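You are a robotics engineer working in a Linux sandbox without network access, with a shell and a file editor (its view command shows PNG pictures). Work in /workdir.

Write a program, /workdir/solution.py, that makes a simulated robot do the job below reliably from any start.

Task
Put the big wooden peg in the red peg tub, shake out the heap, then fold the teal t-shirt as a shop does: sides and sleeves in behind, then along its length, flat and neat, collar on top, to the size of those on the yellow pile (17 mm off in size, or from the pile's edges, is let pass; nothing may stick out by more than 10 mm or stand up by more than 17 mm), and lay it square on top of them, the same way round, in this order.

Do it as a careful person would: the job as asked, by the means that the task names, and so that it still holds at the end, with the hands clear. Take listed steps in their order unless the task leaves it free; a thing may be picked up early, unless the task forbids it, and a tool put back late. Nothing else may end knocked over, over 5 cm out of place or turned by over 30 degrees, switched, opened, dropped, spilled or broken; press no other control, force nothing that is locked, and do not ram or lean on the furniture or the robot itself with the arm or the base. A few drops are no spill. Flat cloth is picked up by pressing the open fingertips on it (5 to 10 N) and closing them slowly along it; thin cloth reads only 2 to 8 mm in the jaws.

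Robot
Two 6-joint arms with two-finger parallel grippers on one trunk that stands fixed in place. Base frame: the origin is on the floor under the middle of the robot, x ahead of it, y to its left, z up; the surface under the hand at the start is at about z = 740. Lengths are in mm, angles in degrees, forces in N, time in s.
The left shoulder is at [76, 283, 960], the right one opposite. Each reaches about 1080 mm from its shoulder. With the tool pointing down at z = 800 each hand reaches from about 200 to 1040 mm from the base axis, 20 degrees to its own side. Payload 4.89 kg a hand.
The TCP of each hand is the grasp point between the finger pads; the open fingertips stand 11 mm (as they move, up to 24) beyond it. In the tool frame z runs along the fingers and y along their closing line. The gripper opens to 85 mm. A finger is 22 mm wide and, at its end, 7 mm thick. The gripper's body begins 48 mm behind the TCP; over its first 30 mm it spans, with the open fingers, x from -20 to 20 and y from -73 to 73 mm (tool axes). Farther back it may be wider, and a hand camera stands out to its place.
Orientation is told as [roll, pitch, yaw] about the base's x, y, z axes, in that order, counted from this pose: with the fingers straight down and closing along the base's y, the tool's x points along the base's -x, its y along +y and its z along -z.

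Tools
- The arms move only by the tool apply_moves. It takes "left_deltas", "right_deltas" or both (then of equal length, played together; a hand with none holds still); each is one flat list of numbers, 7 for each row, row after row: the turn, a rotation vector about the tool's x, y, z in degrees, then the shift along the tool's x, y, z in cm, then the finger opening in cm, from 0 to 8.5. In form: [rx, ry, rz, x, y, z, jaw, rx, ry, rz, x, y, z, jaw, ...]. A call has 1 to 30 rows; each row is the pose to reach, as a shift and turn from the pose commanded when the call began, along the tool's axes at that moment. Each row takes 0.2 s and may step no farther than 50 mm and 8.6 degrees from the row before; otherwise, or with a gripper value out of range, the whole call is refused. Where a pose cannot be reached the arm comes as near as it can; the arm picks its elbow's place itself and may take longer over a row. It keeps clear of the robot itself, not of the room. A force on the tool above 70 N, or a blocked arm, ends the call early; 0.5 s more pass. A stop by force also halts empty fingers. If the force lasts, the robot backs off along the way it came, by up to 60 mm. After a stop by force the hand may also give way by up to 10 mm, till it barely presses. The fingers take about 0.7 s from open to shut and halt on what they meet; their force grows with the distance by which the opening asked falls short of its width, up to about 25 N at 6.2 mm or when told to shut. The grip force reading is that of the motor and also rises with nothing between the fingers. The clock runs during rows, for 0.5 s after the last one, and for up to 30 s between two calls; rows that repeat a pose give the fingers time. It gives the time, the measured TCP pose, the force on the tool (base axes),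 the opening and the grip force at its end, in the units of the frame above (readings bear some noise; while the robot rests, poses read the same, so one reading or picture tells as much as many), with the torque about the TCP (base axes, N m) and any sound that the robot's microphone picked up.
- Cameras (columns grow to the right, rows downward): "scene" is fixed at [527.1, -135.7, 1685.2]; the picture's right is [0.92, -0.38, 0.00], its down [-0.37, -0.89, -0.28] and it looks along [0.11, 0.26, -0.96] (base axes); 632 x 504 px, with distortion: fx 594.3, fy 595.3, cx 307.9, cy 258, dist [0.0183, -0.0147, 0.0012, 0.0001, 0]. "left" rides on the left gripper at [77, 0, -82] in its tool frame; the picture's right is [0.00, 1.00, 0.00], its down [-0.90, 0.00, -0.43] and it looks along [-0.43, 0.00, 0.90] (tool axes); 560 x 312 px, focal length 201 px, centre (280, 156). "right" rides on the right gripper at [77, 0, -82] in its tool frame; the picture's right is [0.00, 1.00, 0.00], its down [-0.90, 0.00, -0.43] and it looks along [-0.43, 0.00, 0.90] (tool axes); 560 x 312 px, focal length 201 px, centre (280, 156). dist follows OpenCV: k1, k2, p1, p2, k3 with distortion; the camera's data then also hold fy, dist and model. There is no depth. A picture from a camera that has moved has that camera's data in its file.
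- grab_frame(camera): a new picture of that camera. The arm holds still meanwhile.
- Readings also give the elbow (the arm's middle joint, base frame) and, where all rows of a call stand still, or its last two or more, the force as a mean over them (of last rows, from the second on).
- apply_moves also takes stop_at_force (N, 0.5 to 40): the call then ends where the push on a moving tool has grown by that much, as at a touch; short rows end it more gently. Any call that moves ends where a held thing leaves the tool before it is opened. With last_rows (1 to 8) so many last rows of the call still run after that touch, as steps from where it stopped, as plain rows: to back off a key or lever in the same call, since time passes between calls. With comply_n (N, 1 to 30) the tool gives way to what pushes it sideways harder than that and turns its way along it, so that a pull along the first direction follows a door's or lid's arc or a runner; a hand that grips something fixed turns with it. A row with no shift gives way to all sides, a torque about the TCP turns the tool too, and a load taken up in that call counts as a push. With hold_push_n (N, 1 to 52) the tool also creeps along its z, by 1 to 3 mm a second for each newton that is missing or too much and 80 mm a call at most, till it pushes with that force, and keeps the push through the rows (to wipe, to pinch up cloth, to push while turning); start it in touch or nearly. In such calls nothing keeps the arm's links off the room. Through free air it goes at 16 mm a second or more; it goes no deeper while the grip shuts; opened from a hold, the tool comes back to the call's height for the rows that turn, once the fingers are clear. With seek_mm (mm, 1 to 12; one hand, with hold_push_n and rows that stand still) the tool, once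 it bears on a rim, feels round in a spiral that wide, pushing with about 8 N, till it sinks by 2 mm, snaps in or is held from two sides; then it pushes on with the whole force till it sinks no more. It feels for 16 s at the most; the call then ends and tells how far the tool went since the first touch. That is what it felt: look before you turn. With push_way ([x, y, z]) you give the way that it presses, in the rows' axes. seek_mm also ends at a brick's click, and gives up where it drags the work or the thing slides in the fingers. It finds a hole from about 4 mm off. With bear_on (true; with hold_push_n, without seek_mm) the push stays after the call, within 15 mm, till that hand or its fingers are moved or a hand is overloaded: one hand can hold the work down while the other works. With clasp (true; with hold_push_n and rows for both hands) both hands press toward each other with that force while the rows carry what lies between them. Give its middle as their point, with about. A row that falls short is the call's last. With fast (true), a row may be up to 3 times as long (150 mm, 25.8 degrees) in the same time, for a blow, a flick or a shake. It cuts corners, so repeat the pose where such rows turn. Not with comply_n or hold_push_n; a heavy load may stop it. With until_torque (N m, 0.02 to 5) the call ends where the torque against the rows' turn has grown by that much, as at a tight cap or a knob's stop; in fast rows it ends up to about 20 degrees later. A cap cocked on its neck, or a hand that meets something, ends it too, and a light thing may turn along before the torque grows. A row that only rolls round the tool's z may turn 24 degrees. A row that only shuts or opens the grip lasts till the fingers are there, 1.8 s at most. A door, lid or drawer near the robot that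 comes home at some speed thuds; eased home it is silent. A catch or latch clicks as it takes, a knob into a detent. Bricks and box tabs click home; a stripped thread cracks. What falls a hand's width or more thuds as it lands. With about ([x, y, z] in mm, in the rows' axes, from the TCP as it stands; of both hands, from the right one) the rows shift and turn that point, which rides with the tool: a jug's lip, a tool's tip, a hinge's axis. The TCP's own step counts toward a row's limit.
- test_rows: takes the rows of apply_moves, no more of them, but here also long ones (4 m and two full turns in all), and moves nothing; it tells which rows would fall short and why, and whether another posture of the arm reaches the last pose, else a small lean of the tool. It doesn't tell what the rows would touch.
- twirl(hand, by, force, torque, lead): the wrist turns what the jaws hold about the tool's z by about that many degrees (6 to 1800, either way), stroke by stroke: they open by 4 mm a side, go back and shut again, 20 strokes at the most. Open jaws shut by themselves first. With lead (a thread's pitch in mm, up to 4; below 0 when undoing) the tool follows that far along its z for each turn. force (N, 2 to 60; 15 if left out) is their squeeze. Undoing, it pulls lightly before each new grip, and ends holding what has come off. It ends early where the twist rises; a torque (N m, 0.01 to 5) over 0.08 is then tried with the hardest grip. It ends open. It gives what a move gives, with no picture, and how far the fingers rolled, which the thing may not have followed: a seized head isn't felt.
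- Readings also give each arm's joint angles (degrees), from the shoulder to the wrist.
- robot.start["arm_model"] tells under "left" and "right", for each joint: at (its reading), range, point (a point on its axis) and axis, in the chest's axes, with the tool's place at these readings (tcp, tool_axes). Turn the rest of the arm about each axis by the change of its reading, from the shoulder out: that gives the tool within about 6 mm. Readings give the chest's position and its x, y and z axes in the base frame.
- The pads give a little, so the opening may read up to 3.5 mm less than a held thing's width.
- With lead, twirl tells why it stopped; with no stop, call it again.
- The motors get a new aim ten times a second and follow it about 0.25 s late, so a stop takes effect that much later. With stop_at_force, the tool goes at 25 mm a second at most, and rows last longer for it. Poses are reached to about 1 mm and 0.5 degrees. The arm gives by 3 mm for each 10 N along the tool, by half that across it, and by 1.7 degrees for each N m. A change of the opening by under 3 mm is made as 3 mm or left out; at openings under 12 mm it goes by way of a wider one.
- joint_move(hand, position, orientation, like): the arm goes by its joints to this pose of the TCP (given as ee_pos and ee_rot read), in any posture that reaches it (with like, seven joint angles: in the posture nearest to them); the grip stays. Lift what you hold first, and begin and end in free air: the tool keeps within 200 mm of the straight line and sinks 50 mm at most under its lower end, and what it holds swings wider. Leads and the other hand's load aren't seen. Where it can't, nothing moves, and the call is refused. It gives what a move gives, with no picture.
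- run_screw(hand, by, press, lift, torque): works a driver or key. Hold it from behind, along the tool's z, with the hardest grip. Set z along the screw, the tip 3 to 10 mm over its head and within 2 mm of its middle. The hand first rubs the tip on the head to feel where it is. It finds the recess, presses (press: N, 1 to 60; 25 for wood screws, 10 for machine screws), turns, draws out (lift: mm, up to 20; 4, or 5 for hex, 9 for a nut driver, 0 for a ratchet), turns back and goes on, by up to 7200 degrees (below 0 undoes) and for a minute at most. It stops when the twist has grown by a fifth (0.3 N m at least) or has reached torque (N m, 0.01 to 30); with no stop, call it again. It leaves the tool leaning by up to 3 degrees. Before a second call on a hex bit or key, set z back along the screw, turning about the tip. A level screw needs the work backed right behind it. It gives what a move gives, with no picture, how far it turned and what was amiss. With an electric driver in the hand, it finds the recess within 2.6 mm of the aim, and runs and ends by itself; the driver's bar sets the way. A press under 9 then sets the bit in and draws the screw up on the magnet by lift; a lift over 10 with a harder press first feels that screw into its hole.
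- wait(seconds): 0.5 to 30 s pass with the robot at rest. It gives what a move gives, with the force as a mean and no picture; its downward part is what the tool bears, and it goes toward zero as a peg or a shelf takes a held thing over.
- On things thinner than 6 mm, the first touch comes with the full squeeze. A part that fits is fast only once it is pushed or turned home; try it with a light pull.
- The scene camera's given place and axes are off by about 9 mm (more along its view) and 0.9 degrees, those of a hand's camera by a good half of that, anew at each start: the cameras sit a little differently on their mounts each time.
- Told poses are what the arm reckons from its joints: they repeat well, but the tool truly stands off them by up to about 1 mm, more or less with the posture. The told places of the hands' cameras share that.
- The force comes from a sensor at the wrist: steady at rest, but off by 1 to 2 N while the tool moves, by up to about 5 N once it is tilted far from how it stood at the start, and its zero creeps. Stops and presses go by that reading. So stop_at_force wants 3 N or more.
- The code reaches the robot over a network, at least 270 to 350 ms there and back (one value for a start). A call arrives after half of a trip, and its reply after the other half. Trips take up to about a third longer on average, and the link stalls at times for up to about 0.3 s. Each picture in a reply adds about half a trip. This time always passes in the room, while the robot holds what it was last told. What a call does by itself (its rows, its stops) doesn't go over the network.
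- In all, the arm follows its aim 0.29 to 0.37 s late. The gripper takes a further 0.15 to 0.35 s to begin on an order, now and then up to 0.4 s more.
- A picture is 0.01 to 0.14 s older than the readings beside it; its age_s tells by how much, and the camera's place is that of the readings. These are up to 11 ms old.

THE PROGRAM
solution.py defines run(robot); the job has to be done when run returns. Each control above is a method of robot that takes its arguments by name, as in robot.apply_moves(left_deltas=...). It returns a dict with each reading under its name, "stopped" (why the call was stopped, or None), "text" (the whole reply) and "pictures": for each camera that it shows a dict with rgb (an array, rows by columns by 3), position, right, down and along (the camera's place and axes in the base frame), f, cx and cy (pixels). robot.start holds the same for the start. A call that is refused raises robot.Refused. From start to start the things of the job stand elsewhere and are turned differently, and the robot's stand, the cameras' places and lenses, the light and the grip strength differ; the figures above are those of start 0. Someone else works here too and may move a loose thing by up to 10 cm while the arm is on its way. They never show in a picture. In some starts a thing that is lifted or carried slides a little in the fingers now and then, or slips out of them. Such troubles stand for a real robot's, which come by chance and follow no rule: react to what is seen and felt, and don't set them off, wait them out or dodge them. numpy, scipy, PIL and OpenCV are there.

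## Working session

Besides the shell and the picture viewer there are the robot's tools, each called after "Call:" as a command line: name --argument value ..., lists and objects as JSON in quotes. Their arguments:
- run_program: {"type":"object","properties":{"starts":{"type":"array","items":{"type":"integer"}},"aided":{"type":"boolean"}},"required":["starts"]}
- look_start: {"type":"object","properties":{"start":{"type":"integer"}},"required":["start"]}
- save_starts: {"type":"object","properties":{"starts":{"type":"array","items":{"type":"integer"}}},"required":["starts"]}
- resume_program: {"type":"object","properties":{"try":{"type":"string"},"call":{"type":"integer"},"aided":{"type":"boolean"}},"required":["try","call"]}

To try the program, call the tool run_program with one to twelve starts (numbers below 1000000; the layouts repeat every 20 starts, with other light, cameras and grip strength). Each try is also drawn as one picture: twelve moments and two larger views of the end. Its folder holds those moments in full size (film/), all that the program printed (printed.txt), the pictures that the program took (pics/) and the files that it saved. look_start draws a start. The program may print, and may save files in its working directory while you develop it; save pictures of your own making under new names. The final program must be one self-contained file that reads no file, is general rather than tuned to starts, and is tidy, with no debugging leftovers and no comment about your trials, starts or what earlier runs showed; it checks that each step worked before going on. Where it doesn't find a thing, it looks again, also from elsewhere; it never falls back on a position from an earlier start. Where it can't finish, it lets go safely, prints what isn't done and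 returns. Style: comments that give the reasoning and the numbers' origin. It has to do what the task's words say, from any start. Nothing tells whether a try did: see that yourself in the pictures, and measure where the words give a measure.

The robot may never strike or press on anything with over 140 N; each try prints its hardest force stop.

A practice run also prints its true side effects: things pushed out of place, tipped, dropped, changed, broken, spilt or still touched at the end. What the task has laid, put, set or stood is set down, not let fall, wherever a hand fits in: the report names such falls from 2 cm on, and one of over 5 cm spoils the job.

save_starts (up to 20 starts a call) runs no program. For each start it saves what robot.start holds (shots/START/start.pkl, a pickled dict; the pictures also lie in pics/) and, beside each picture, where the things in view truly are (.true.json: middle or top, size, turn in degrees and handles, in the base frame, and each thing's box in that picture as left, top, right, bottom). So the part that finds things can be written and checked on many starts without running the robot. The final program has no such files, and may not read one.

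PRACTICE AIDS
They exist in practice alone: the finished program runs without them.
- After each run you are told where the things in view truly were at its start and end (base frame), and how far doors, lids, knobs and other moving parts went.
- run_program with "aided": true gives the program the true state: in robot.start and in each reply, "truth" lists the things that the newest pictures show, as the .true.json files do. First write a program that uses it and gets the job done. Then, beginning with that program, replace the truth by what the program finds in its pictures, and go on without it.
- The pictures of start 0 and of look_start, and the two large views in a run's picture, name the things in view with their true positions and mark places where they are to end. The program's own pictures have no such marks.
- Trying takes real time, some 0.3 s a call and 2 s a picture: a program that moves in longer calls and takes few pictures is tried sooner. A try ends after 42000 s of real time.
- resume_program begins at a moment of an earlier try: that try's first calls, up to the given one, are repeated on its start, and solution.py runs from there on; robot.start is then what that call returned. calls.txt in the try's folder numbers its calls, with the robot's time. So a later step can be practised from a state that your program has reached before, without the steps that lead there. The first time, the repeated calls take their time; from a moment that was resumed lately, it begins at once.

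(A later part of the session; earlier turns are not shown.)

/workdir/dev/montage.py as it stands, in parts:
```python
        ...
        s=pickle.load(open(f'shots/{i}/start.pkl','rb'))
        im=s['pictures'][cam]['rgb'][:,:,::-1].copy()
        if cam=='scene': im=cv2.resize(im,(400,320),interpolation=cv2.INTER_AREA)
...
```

View /workdir/v/m_scene.png

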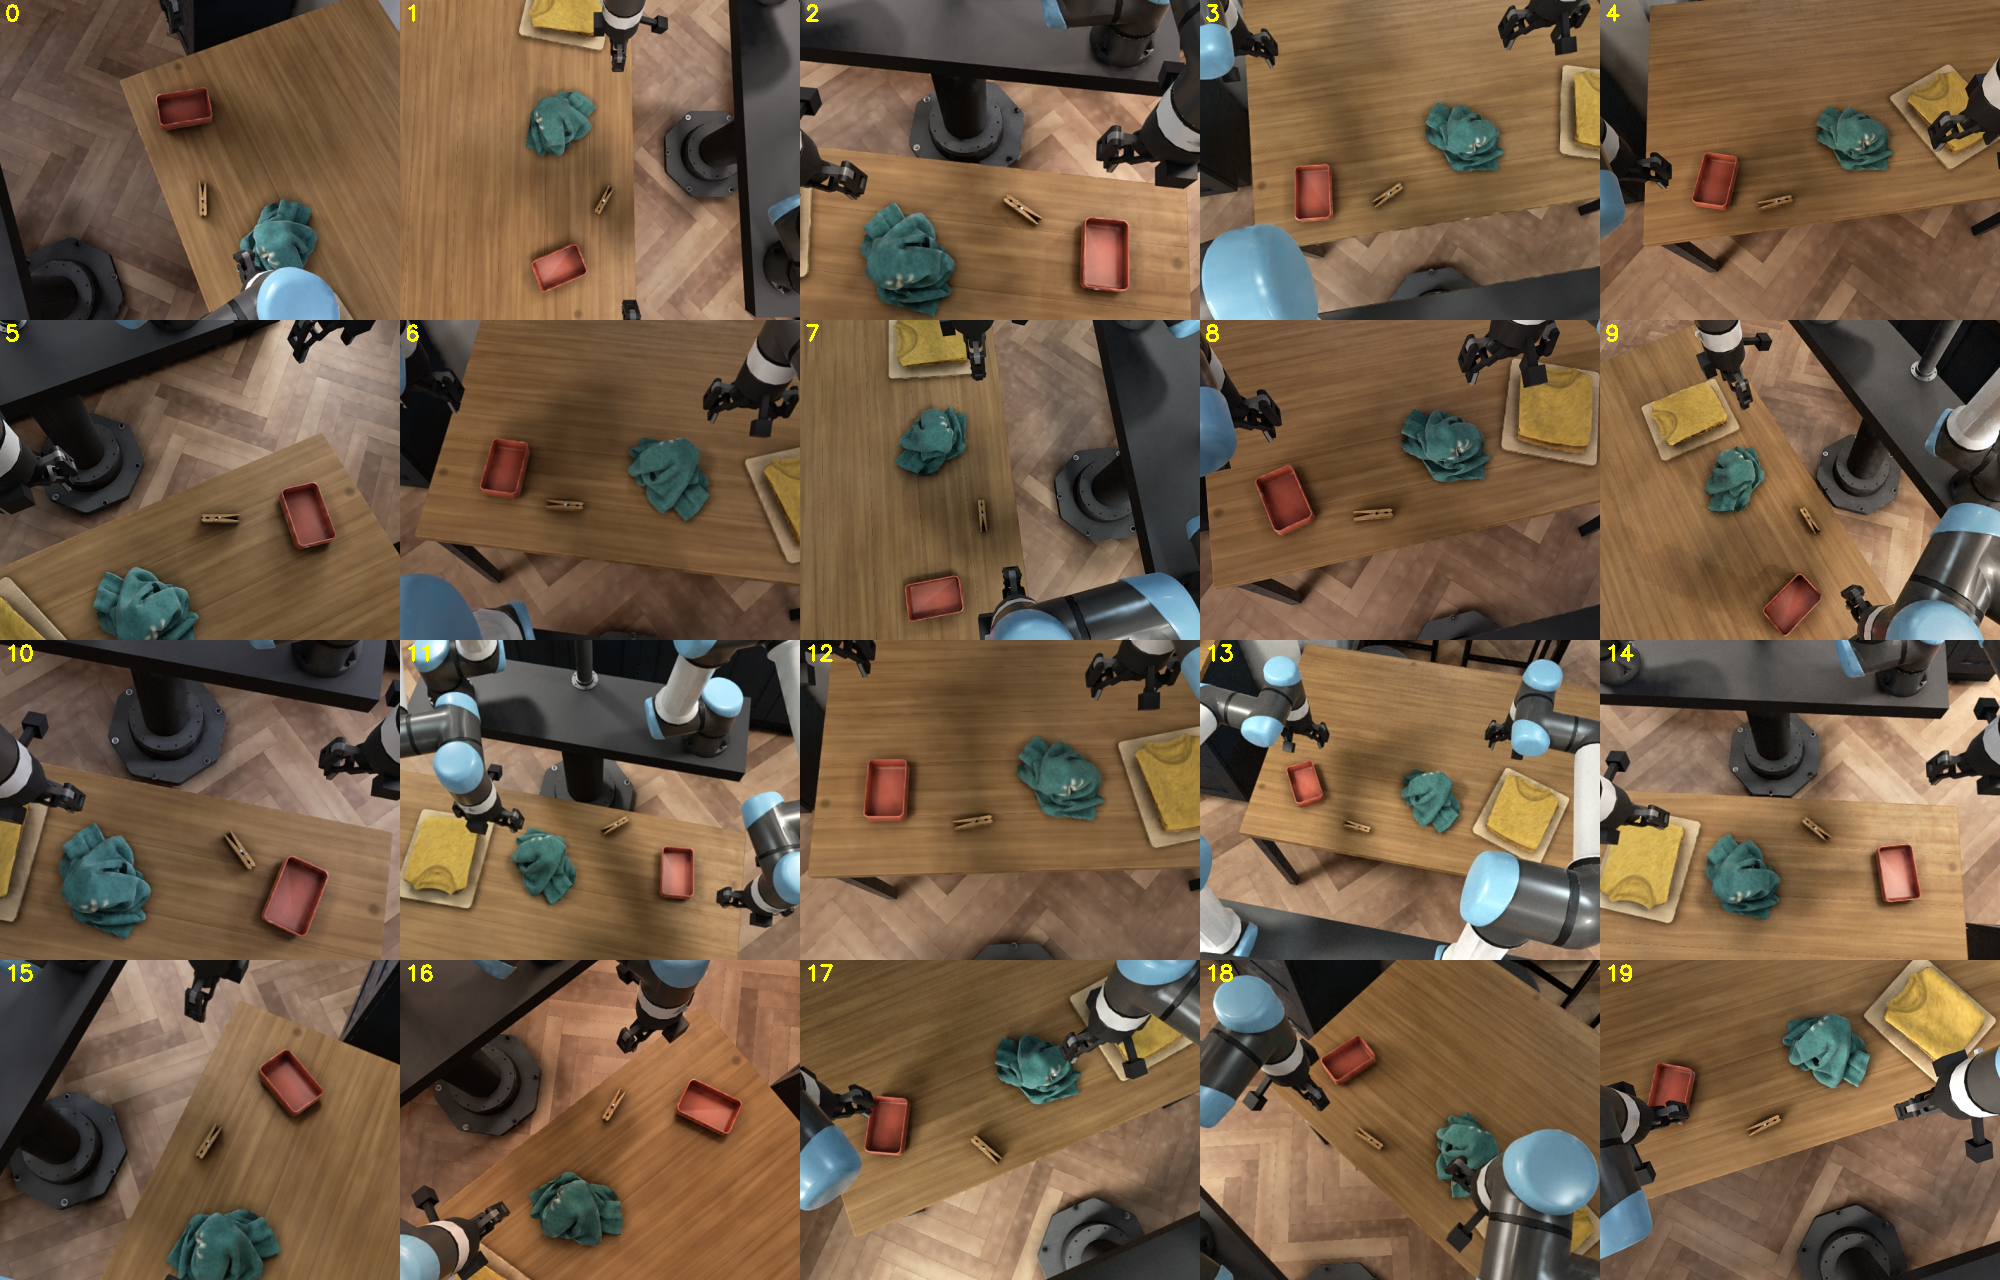

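View /workdir/v/m_right.png

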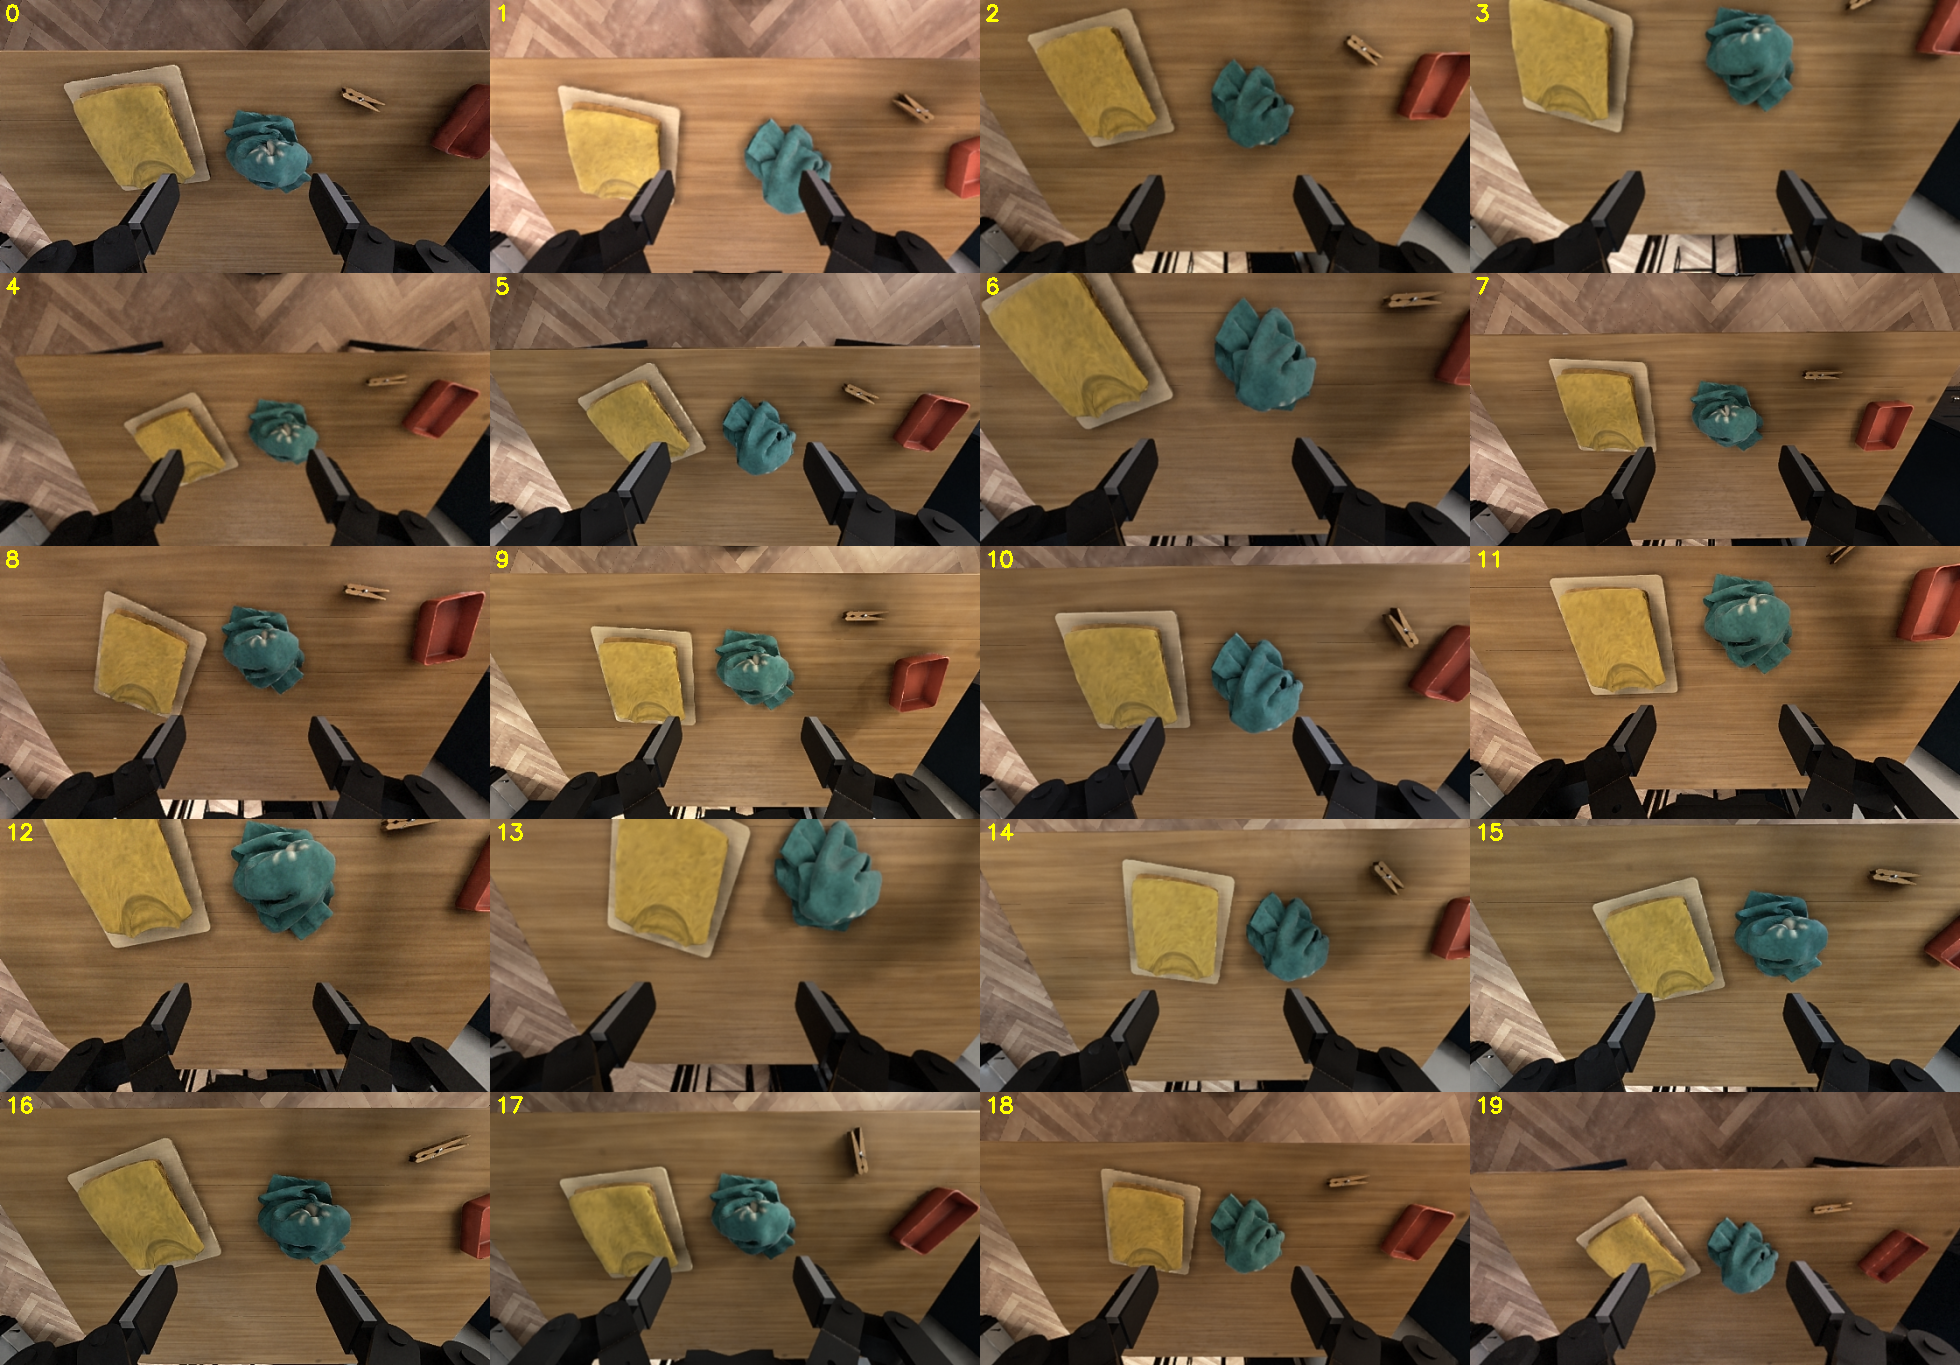

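```bash
cd /workdir; cat > dev/lib0.py <<'E'
import pickle, numpy as np, cv2, json
def proj(pic,P):
    P=np.asarray(P,float); d=P-pic['position']
    x=d@pic['right']; y=d@pic['down']; z=d@pic['along']
    x=x/z;y=y/z
    if 'dist' in pic:
        k1,k2,p1,p2,k3=pic['dist']; r2=x*x+y*y; g=1+k1*r2+k2*r2*r2+k3*r2**3
        x,y=x*g+2*p1*x*y+p2*(r2+2*x*x), y*g+p1*(r2+2*y*y)+2*p2*x*y
    return np.stack([pic['cx']+pic['f']*x, pic['cy']+pic.get('fy',pic['f'])*y],-1), z
def ortho(pic,x0,x1,y0,y1,z,res=1.0):
    xs=np.arange(x1,x0,-res); ys=np.arange(y1,y0,-res)
    X,Y=np.meshgrid(xs,ys,indexing='ij')
    uv,zz=proj(pic,np.stack([X,Y,np.full_like(X,z)],-1))
    uv[zz<=0]=-10
    return cv2.remap(pic['rgb'],uv[...,0].astype(np.float32),uv[...,1].astype(np.float32),cv2.INTER_CUBIC)
def truth(i):
    th={}
    for cam in('scene','left','right'):
        for t in json.load(open(f'shots/{i}/pics/000_{cam}.true.json'))['things']:
            th.setdefault(t['name'],t)
    return th
def start(i): return pickle.load(open(f'shots/{i}/start.pkl','rb'))
E
cat > dev/a.py <<'E'
import sys; sys.path.insert(0,'dev')
from lib0 import *
ims=[]
for i in range(20):
    t=truth(i)['teal t-shirt']; c=np.array(t['centre'])
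    print(i,c,(np.array(t['own_corners'])-[c[0],c[1],740]).tolist(),(np.array(t['neck'])-[c[0],c[1],740]).tolist())
for i in (0,13,11,4):
    s=start(i)
    im=np.zeros((600,950,3),np.uint8)
    for cam in('left','right','scene'):
        o=ortho(s['pictures'][cam],200,1400,-1000,900,740,2)
        m=o.sum(-1)>0
        im[m]=o[m]
    for x in range(200,1400,100): cv2.line(im,(0,(1400-x)//2),(10,(1400-x)//2),(255,255,0)); cv2.putText(im,str(x),(12,(1400-x)//2),0,0.4,(255,255,0))
    for y in range(-1000,900,100): cv2.putText(im,str(y),((900-y)//2,595),0,0.35,(255,255,0))
    ims.append(im[:,:,::-1])
cv2.imwrite('v/a.png',np.vstack([np.hstack(ims[:2]),np.hstack(ims[2:])]))
ims=[]
for i in (2,10,8,12,15,16):
    s=start(i); c=truth(i)['teal t-shirt']['centre']
    ims.append(ortho(s['pictures']['scene'],c[0]-150,c[0]+150,c[1]-150,c[1]+150,780,0.5)[:,:,::-1])
cv2.imwrite('v/b.png',np.vstack([np.hstack(ims[:3]),np.hstack(ims[3:])]))
E
python3 dev/a.py
```

```text
0 [ 741. -142.  772.] [[4.0, -79.0, 1.0], [-5.0, -7.0, 1.0], [98.0, 49.0, 1.0], [-77.0, -55.0, 1.0]] [22.0, 84.0, 5.0]
1 [709.   2. 772.] [[-4.0, 79.0, 1.0], [4.0, 7.0, 1.0], [-98.0, -50.0, 1.0], [77.0, 55.0, 1.0]] [-22.0, -84.0, 5.0]
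2 [609.   2. 772.] [[-4.0, 79.0, 1.0], [4.0, 7.0, 1.0], [-98.0, -50.0, 1.0], [77.0, 55.0, 1.0]] [-22.0, -84.0, 5.0]
3 [541. -92. 772.] [[4.0, -79.0, 1.0], [-5.0, -7.0, 1.0], [98.0, 49.0, 1.0], [-77.0, -55.0, 1.0]] [22.0, 84.0, 5.0]
4 [741.   8. 772.] [[4.0, -79.0, 1.0], [-4.0, -7.0, 1.0], [98.0, 49.0, 1.0], [-77.0, -55.0, 1.0]] [22.0, 84.0, 5.0]
5 [759.  52. 772.] [[-4.0, 79.0, 1.0], [4.0, 7.0, 1.0], [-98.0, -50.0, 1.0], [77.0, 55.0, 1.0]] [-22.0, -84.0, 5.0]
6 [559.   2. 772.] [[-4.0, 79.0, 1.0], [4.0, 7.0, 1.0], [-98.0, -50.0, 1.0], [77.0, 55.0, 1.0]] [-22.0, -84.0, 5.0]
7 [691. -92. 772.] [[4.0, -79.0, 1.0], [-5.0, -7.0, 1.0], [98.0, 49.0, 1.0], [-77.0, -55.0, 1.0]] [22.0, 84.0, 5.0]
8 [591.   8. 772.] [[4.0, -79.0, 1.0], [-4.0, -7.0, 1.0], [98.0, 49.0, 1.0], [-77.0, -55.0, 1.0]] [22.0, 84.0, 5.0]
9 [641.   8. 772.] [[4.0, -79.0, 1.0], [-4.0, -7.0, 1.0], [98.0, 49.0, 1.0], [-77.0, -55.0, 1.0]] [22.0, 84.0, 5.0]
10 [659.  52. 772.] [[-4.0, 79.0, 1.0], [4.0, 7.0, 1.0], [-98.0, -49.0, 1.0], [77.0, 55.0, 1.0]] [-22.0, -84.0, 5.0]
11 [541.   8. 772.] [[4.0, -79.0, 1.0], [-4.0, -7.0, 1.0], [98.0, 49.0, 1.0], [-77.0, -55.0, 1.0]] [22.0, 84.0, 5.0]
12 [591. -92. 772.] [[4.0, -79.0, 1.0], [-5.0, -7.0, 1.0], [98.0, 49.0, 1.0], [-77.0, -55.0, 1.0]] [22.0, 84.0, 5.0]
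13 [ 609. -148.  772.] [[-4.0, 79.0, 1.0], [4.0, 7.0, 1.0], [-98.0, -50.0, 1.0], [77.0, 55.0, 1.0]] [-22.0, -84.0, 5.0]
14 [659.   2. 772.] [[-4.0, 79.0, 1.0], [4.0, 7.0, 1.0], [-98.0, -50.0, 1.0], [77.0, 55.0, 1.0]] [-22.0, -84.0, 5.0]
15 [691. -92. 772.] [[4.0, -79.0, 1.0], [-5.0, -7.0, 1.0], [98.0, 49.0, 1.0], [-77.0, -55.0, 1.0]] [22.0, 84.0, 5.0]
16 [641.  58. 772.] [[4.0, -79.0, 1.0], [-4.0, -7.0, 1.0], [98.0, 49.0, 1.0], [-77.0, -55.0, 1.0]] [22.0, 84.0, 5.0]
17 [641.  58. 772.] [[4.0, -79.0, 1.0], [-4.0, -7.0, 1.0], [98.0, 49.0, 1.0], [-77.0, -55.0, 1.0]] [22.0, 84.0, 5.0]
18 [709.  52. 772.] [[-4.0, 79.0, 1.0], [4.0, 7.0, 1.0], [-98.0, -50.0, 1.0], [77.0, 55.0, 1.0]] [-22.0, -84.0, 5.0]
19 [759. -48. 772.] [[-4.0, 79.0, 1.0], [4.0, 7.0, 1.0], [-98.0, -50.0, 1.0], [77.0, 55.0, 1.0]] [-22.0, -84.0, 5.0]
```

View /workdir/v/a.png

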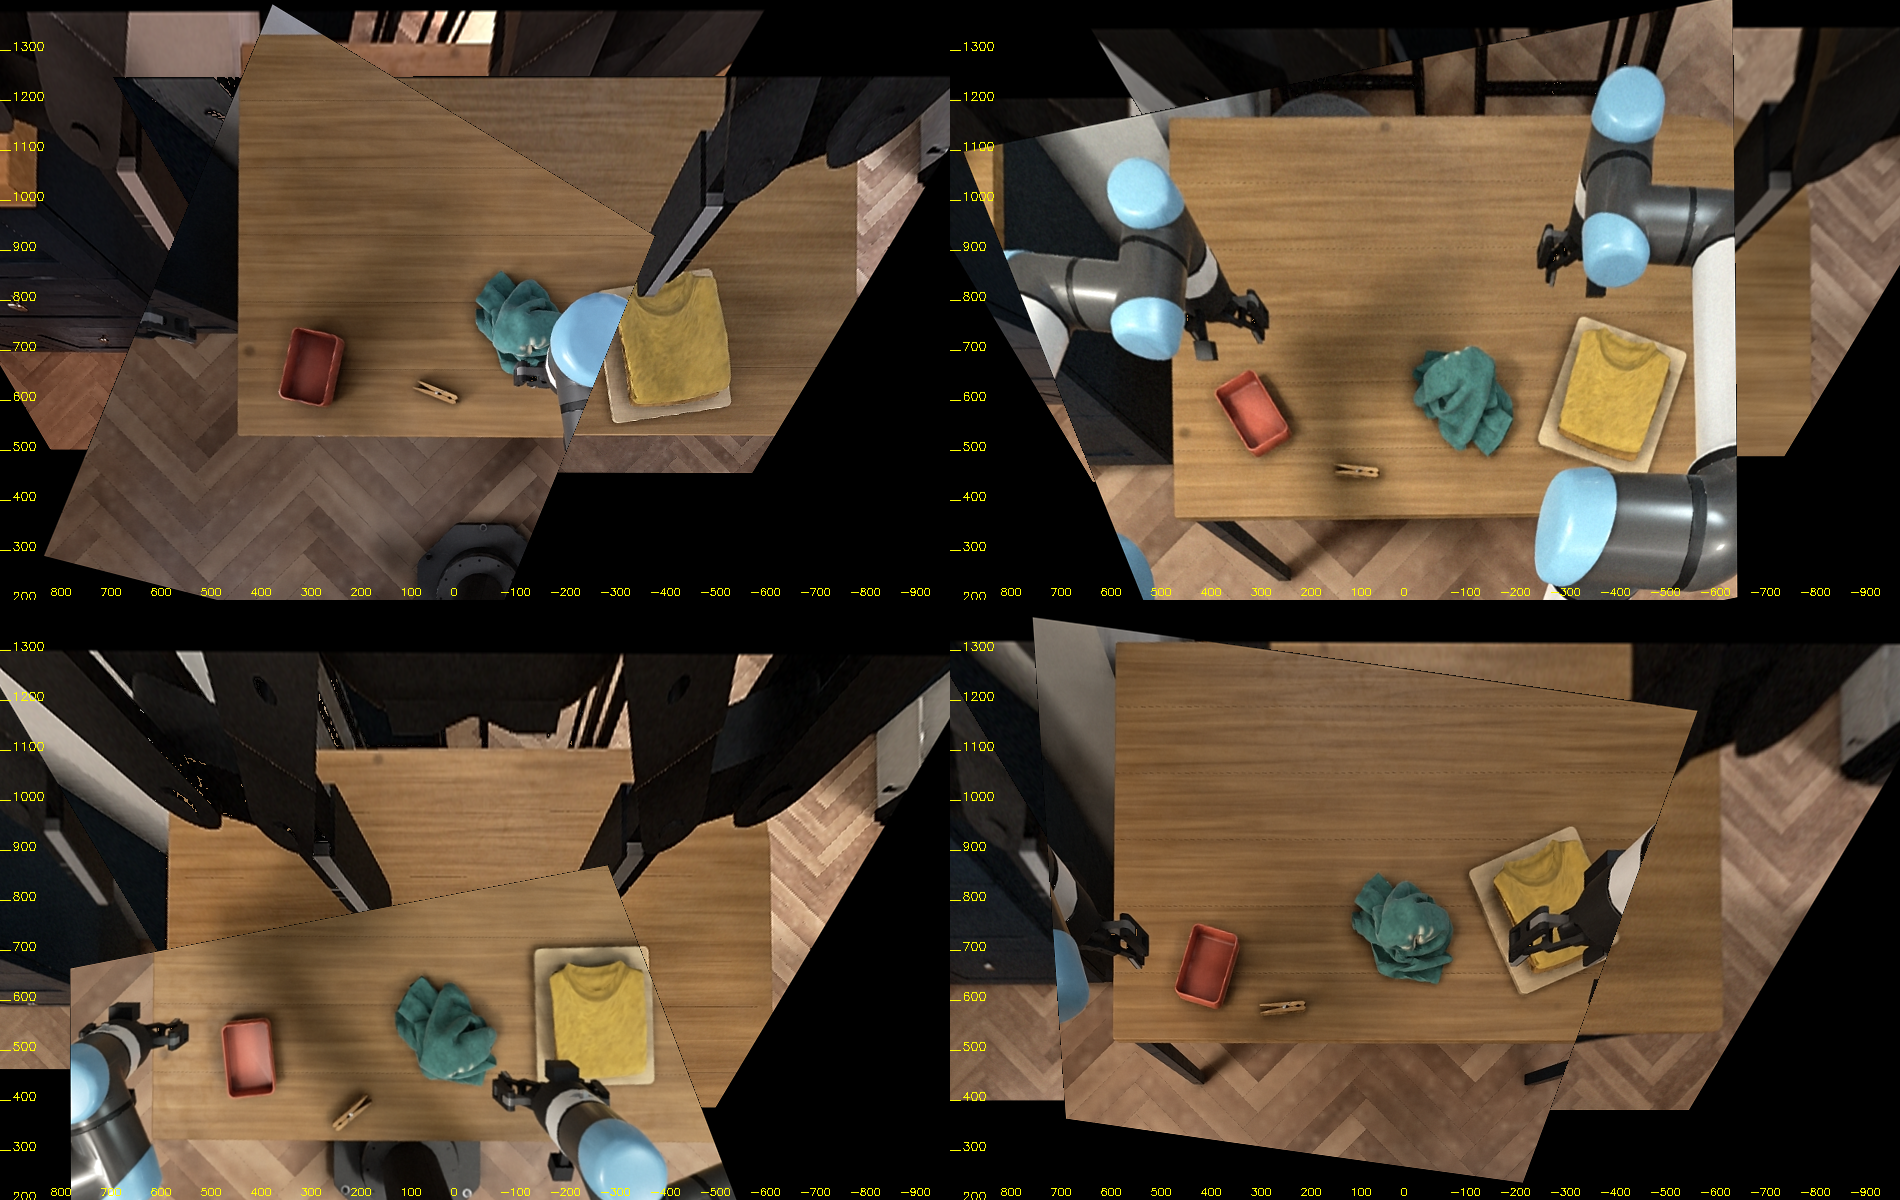

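View /workdir/v/b.png

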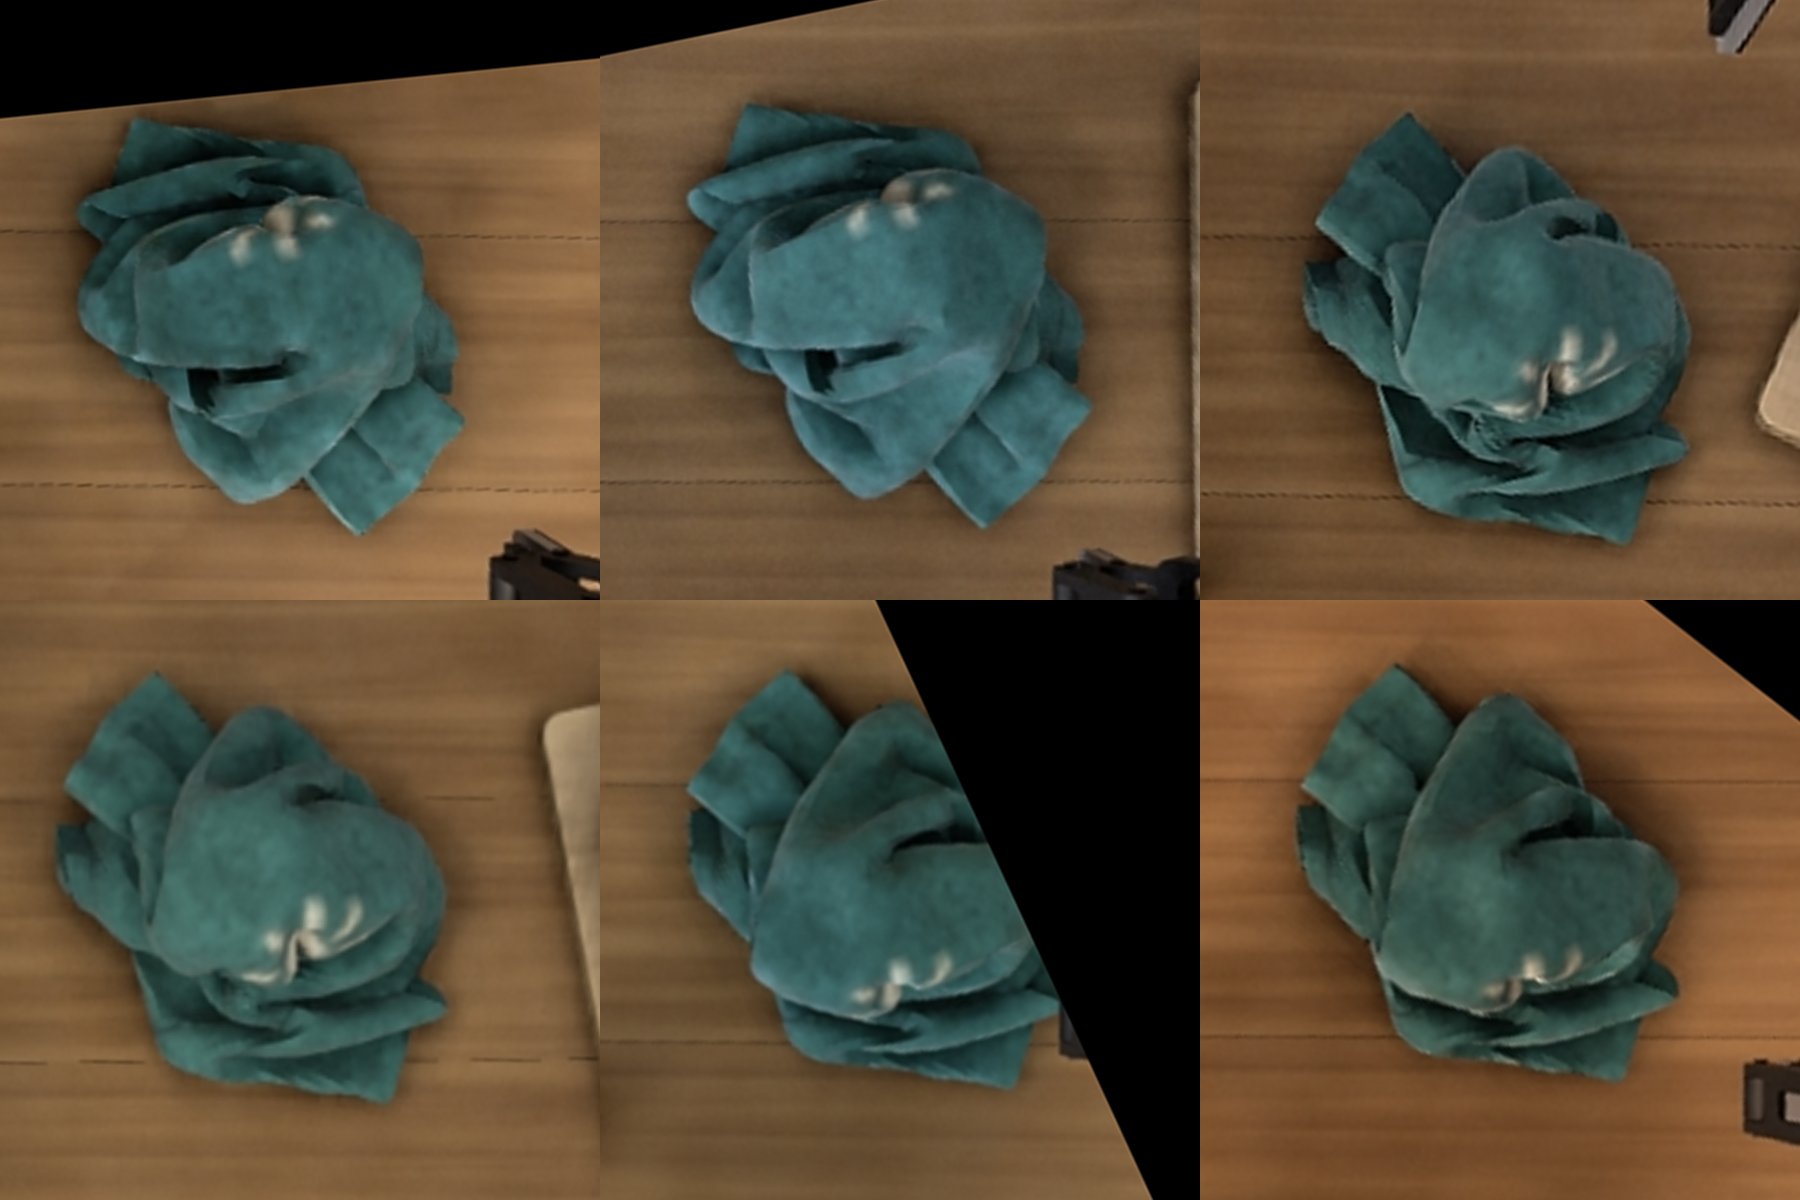

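```bash
cd /workdir; cat > dev/base.py <<'E'
import math, time
import numpy as np, cv2
from scipy.spatial.transform import Rotation as Rot, Slerp

DOWN = np.diag([-1.0, 1.0, -1.0])
HANDS = ("left", "right")
def vec(*a): return np.array(a, float)
def ori(yaw=0.0, pitch=0.0, roll=0.0):
    return Rot.from_euler("xyz", [roll, pitch, yaw], degrees=True).as_matrix() @ DOWN

class Arms:
    def __init__(s, robot):
        s.robot = robot; s.r = robot.start
        s.jaw = {h: min(85.0, s.r[h + "_finger_gap"]) if s.r[h + "_finger_gap"]>12 else 0.0 for h in HANDS}
    def pos(s, h): return np.array(s.r[h + "_ee_pos"], float)
    def rot(s, h):
        a = s.r[h + "_ee_rot"]; return ori(a[2], a[1], a[0])
    def force(s,h): return np.array(s.r[h+"_wrist_force"],float)
    def gap(s,h): return s.r[h+"_finger_gap"]
    def play(s, paths, **kw):
        """paths: hand -> list of (p,R,jaw), one per row"""
        n = max(len(p) for p in paths.values())
        for i in range(0, n, 30):
            args = {}
            for h, path in paths.items():
                p0, R0 = s.pos(h), s.rot(h); rows = []
                for k in range(i, min(n, i + 30)):
                    p, R, j = path[min(k, len(path) - 1)]
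                    rows += list(Rot.from_matrix(R0.T @ R).as_rotvec(degrees=True)) + list(R0.T @ (p - p0) / 10) + [j / 10]
                    s.jaw[h] = j
                args[h + "_deltas"] = [float(x) for x in rows]
            s.r = s.robot.apply_moves(**args, **kw)
            if s.r["stopped"]:
                print("  stopped:", s.r["stopped"]); break
        return s.r
    def move(s, step=45.0, turn=8.0, **goals):
        kw = {k: goals.pop(k) for k in list(goals) if k not in HANDS}
        legs = {h: (g if isinstance(g, list) else [g]) for h, g in goals.items()}
        cur = {h: (s.pos(h), s.rot(h), s.jaw[h]) for h in legs}
        paths = {h: [] for h in legs}
        for k in range(max(len(l) for l in legs.values())):
            nxt = {}; n = 1
            for h, l in legs.items():
                g = l[min(k, len(l) - 1)]
                g = tuple(g) + (None,) * (3 - len(g))
                nxt[h] = tuple(c if x is None else x for c, x in zip(cur[h], g))
                nxt[h] = (np.asarray(nxt[h][0], float),) + nxt[h][1:]
                ang = np.degrees(Rot.from_matrix(cur[h][1].T @ nxt[h][1]).magnitude())
                n = max(n, math.ceil(np.linalg.norm(nxt[h][0] - cur[h][0]) / step), math.ceil(ang / turn))
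            for h in legs:
                w = Rot.from_matrix(cur[h][1].T @ nxt[h][1]).as_rotvec()
                for i in range(1, n + 1):
                    t = i / n
                    paths[h].append((cur[h][0] + t * (nxt[h][0] - cur[h][0]), cur[h][1] @ Rot.from_rotvec(t * w).as_matrix(), nxt[h][2]))
            cur = nxt
        return s.play(paths, **kw)
    def look(s, cam):
        r = s.robot.grab_frame(camera=cam)
        s.last = r
        return r["pictures"][cam]
    def say(s, tag):
        r = s.r
        print(tag, 't', r['t'], 'wall %.0f'%(time.time()-T0), *[f"| {h} {r[h+'_ee_pos']} {r[h+'_ee_rot']} F{r[h+'_wrist_force']} gap {r[h+'_finger_gap']} g{r[h+'_grip_force']}" for h in HANDS], list(r.get('pictures',{})))
T0=time.time()
def thing(r, name):
    t = r.get("truth")
    if isinstance(t, dict): t = t.get("things")
    for x in t or []:
        if x["name"] == name: return x
E
cat > dev/e1.py <<'E'
def run(robot):
    a = Arms(robot)
    print(robot.start.get('truth'))
    peg = thing(robot.start, 'big wooden peg'); tub = thing(robot.start, 'red peg tub'); sh = thing(robot.start, 'teal t-shirt')
    p = vec(*peg['centre']); yaw = (peg['yaw'] + 90) % 180 - 90
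    a.move(left=(p + [0, 0, 120], ori(yaw), 50), right=(vec(500,-350,1100), ori(0), 85)); a.say('above')
    print(a.r['text']); print([k for k in a.r])
    a.look('left')
    a.move(left=(vec(p[0], p[1], 765),)); a.say('low')
    a.move(left=(None, None, 0)); a.say('shut')
    t = vec(*tub['centre']); ty = (tub['yaw'] + 180) % 180 - 90
    a.move(left=[(p + [0, 0, 120],), (t + [0, 0, 110], ori(ty))]); a.say('over tub')
    a.look('left')
    a.move(left=(vec(t[0], t[1], 772),)); a.say('in tub')
    a.move(left=(None, None, 36)); a.say('open')
    a.move(left=(t + [0, 0, 200],)); a.say('up')
    a.look('left')
    c = vec(*sh['centre'])
    a.move(right=(vec(c[0], c[1], 950), ori(0), 85), left=(vec(c[0]-50,c[1]+500,1050), ori(0),85)); a.say('over heap')
    a.look('right')
    a.move(right=(vec(c[0], c[1], 820),)); a.say('at heap')
    a.move(right=(None,None,0)); a.say('shut')
    a.move(right=(vec(c[0], c[1], 1250),)); a.say('lifted')
    a.look('scene'); print(thing(a.last,'teal t-shirt'))
    a.move(left=(vec(c[0]-50,c[1]+450,1000), ori(90, -50),85)) if False else None
    a.look('left'); print(thing(a.last,'teal t-shirt'))
    a.r=robot.wait(seconds=1.0); a.say('wait')
E
cat dev/base.py dev/e1.py > solution.py
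```

```text
(no output)
```

Call:
run_program --starts '[8]' --aided true

```text
start 8: the program ran to its end; ended at 34 s after 18 calls; force stops 0; side effects: ts tee is still touched; picture: runs/002_start8/film.png
truly, at the start (base frame, mm): big wooden peg middle [463.0, 213.0, 748.0], turned -98.0 degrees; tub top [538.0, 402.0, 744.0], turned -77.0 degrees; teal t-shirt middle [591.0, 8.0, 772.0], its own corners (two of the hem, then the upper outer ends) [[595.0, -71.0, 741.0], [587.0, 1.0, 741.0], [689.0, 57.0, 741.0], [514.0, -47.0, 741.0]], the middle of its top edge [613.0, 92.0, 745.0], 20% lying open; red peg tub middle [538.0, 402.0, 760.0], turned -77.0 degrees; folded yellow t-shirt middle [634.0, -281.0, 781.0], turned -113.0 degrees; folded yellow t-shirt middle [627.0, -284.0, 760.0], turned -116.0 degrees; airing board middle [631.0, -285.0, 745.0], turned -115.0 degrees
truly, at the end (base frame, mm): big wooden peg middle [539.0, 402.0, 752.0], turned -167.0 degrees; tub top [538.0, 402.0, 744.0], turned -77.0 degrees; teal t-shirt middle [581.0, 8.0, 1127.0], its own corners (two of the hem, then the upper outer ends) [[634.0, -27.0, 1079.0], [605.0, 13.0, 1117.0], [569.0, 66.0, 984.0], [590.0, -36.0, 990.0]], the middle of its top edge [549.0, 15.0, 1020.0], 13% lying open; red peg tub middle [538.0, 402.0, 760.0], turned -77.0 degrees
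6.8 wall 11 | left [463.5, 213.0, 765.7] [0.0, 0.0, 82.0] F[0.1, -0.3, 0.1] gap 17.8 g32.5 | right [500.0, -349.6, 1100.3] [0.1, 0.0, 0.0] F[0.3, 0.3, -0.3] gap 85.0 g0.0 []
over tub t 10.1 wall 18 | left [538.1, 402.2, 869.7] [0.0, 0.1, 12.9] F[0.0, -0.2, -0.4] gap 17.8 g33.0 | right [500.0, -349.6, 1100.3] [0.1, -0.1, 0.0] F[-0.1, -0.1, -0.2] gap 85.0 g0.2 []
in tub t 12.1 wall 23 | left [537.7, 402.0, 772.1] [-0.1, 0.2, 12.9] F[0.2, 0.0, 0.6] gap 17.8 g32.4 | right [500.0, -349.7, 1100.3] [0.1, -0.1, 0.0] F[0.2, 0.1, -0.2] gap 85.0 g0.1 []
open t 13.6 wall 25 | left [538.0, 402.0, 772.1] [-0.1, 0.2, 12.9] F[0.5, 0.2, 1.2] gap 36.0 g0.1 | right [500.0, -349.6, 1100.3] [0.1, 0.0, 0.0] F[0.2, -0.1, 0.0] gap 85.0 g0.0 []
up t 15.5 wall 28 | left [537.5, 401.4, 960.5] [-0.1, 0.1, 12.9] F[0.5, -0.1, -0.3] gap 36.0 g0.0 | right [500.0, -349.5, 1100.3] [0.1, 0.0, 0.0] F[0.3, 0.1, -0.3] gap 85.0 g0.1 []
over heap t 19.5 wall 35 | left [540.5, 507.8, 1050.0] [0.0, 0.0, 0.3] F[0.0, -0.3, -0.6] gap 85.0 g0.1 | right [590.9, 6.6, 949.9] [0.1, -0.1, 0.0] F[0.1, -0.2, -0.2] gap 85.0 g0.0 []
at heap t 22.4 wall 52 | left [540.4, 507.9, 1050.0] [0.0, 0.0, 0.3] F[-0.4, 0.0, -1.3] gap 85.0 g0.1 | right [591.3, 7.8, 819.9] [0.1, -0.1, 0.0] F[0.1, -0.2, 0.1] gap 85.0 g0.0 []
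shut t 28.3 wall 147 | left [540.4, 507.9, 1050.0] [0.0, 0.0, 0.3] F[-0.3, 0.0, -1.1] gap 85.0 g0.1 | right [591.3, 7.9, 819.7] [0.1, 0.0, 0.0] F[0.0, 0.0, 0.3] gap 6.3 g12.0 []
lifted t 31.2 wall 198 | left [540.5, 507.9, 1050.0] [0.0, 0.0, 0.3] F[0.1, 0.1, -0.8] gap 85.0 g0.0 | right [590.1, 9.1, 1250.6] [0.1, -0.1, 0.0] F[0.1, -0.1, -0.8] gap 6.3 g12.3 []
{'name': 'teal t-shirt', 'centre': [581.0, 9.0, 1127.0], 'corners': [[677.0, 42.0, 1142.0], [519.0, 53.0, 1018.0], [490.0, -27.0, 1039.0], [651.0, -41.0, 1103.0]], 'top_z': 1267.0, 'own_corners': [[634.0, -27.0, 1079.0], [605.0, 13.0, 1117.0], [573.0, 70.0, 985.0], [590.0, -33.0, 991.0]], 'lies_open': 0.13, 'neck': [548.0, 18.0, 1020.0]}
{'name': 'teal t-shirt', 'centre': [580.0, 8.0, 1127.0], 'corners': [[677.0, 43.0, 1142.0], [519.0, 49.0, 1017.0], [490.0, -30.0, 1040.0], [651.0, -41.0, 1103.0]], 'top_z': 1267.0, 'own_corners': [[634.0, -27.0, 1079.0], [605.0, 13.0, 1117.0], [568.0, 66.0, 984.0], [590.0, -36.0, 991.0]], 'lies_open': 0.13, 'neck': [548.0, 15.0, 1020.0]}
wait t 33.9 wall 253 | left [540.4, 507.9, 1050.0] [0.0, 0.0, 0.3] F[0.1, 0.0, -1.2] gap 85.0 g0.0 | right [590.2, 9.2, 1250.3] [0.1, -0.1, 0.0] F[0.2, -0.1, -0.8] gap 6.3 g12.1 []
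```

```bash
cd /workdir; ls
```

```text
dev
pics
runs
shots
solution.py
start0
v
```

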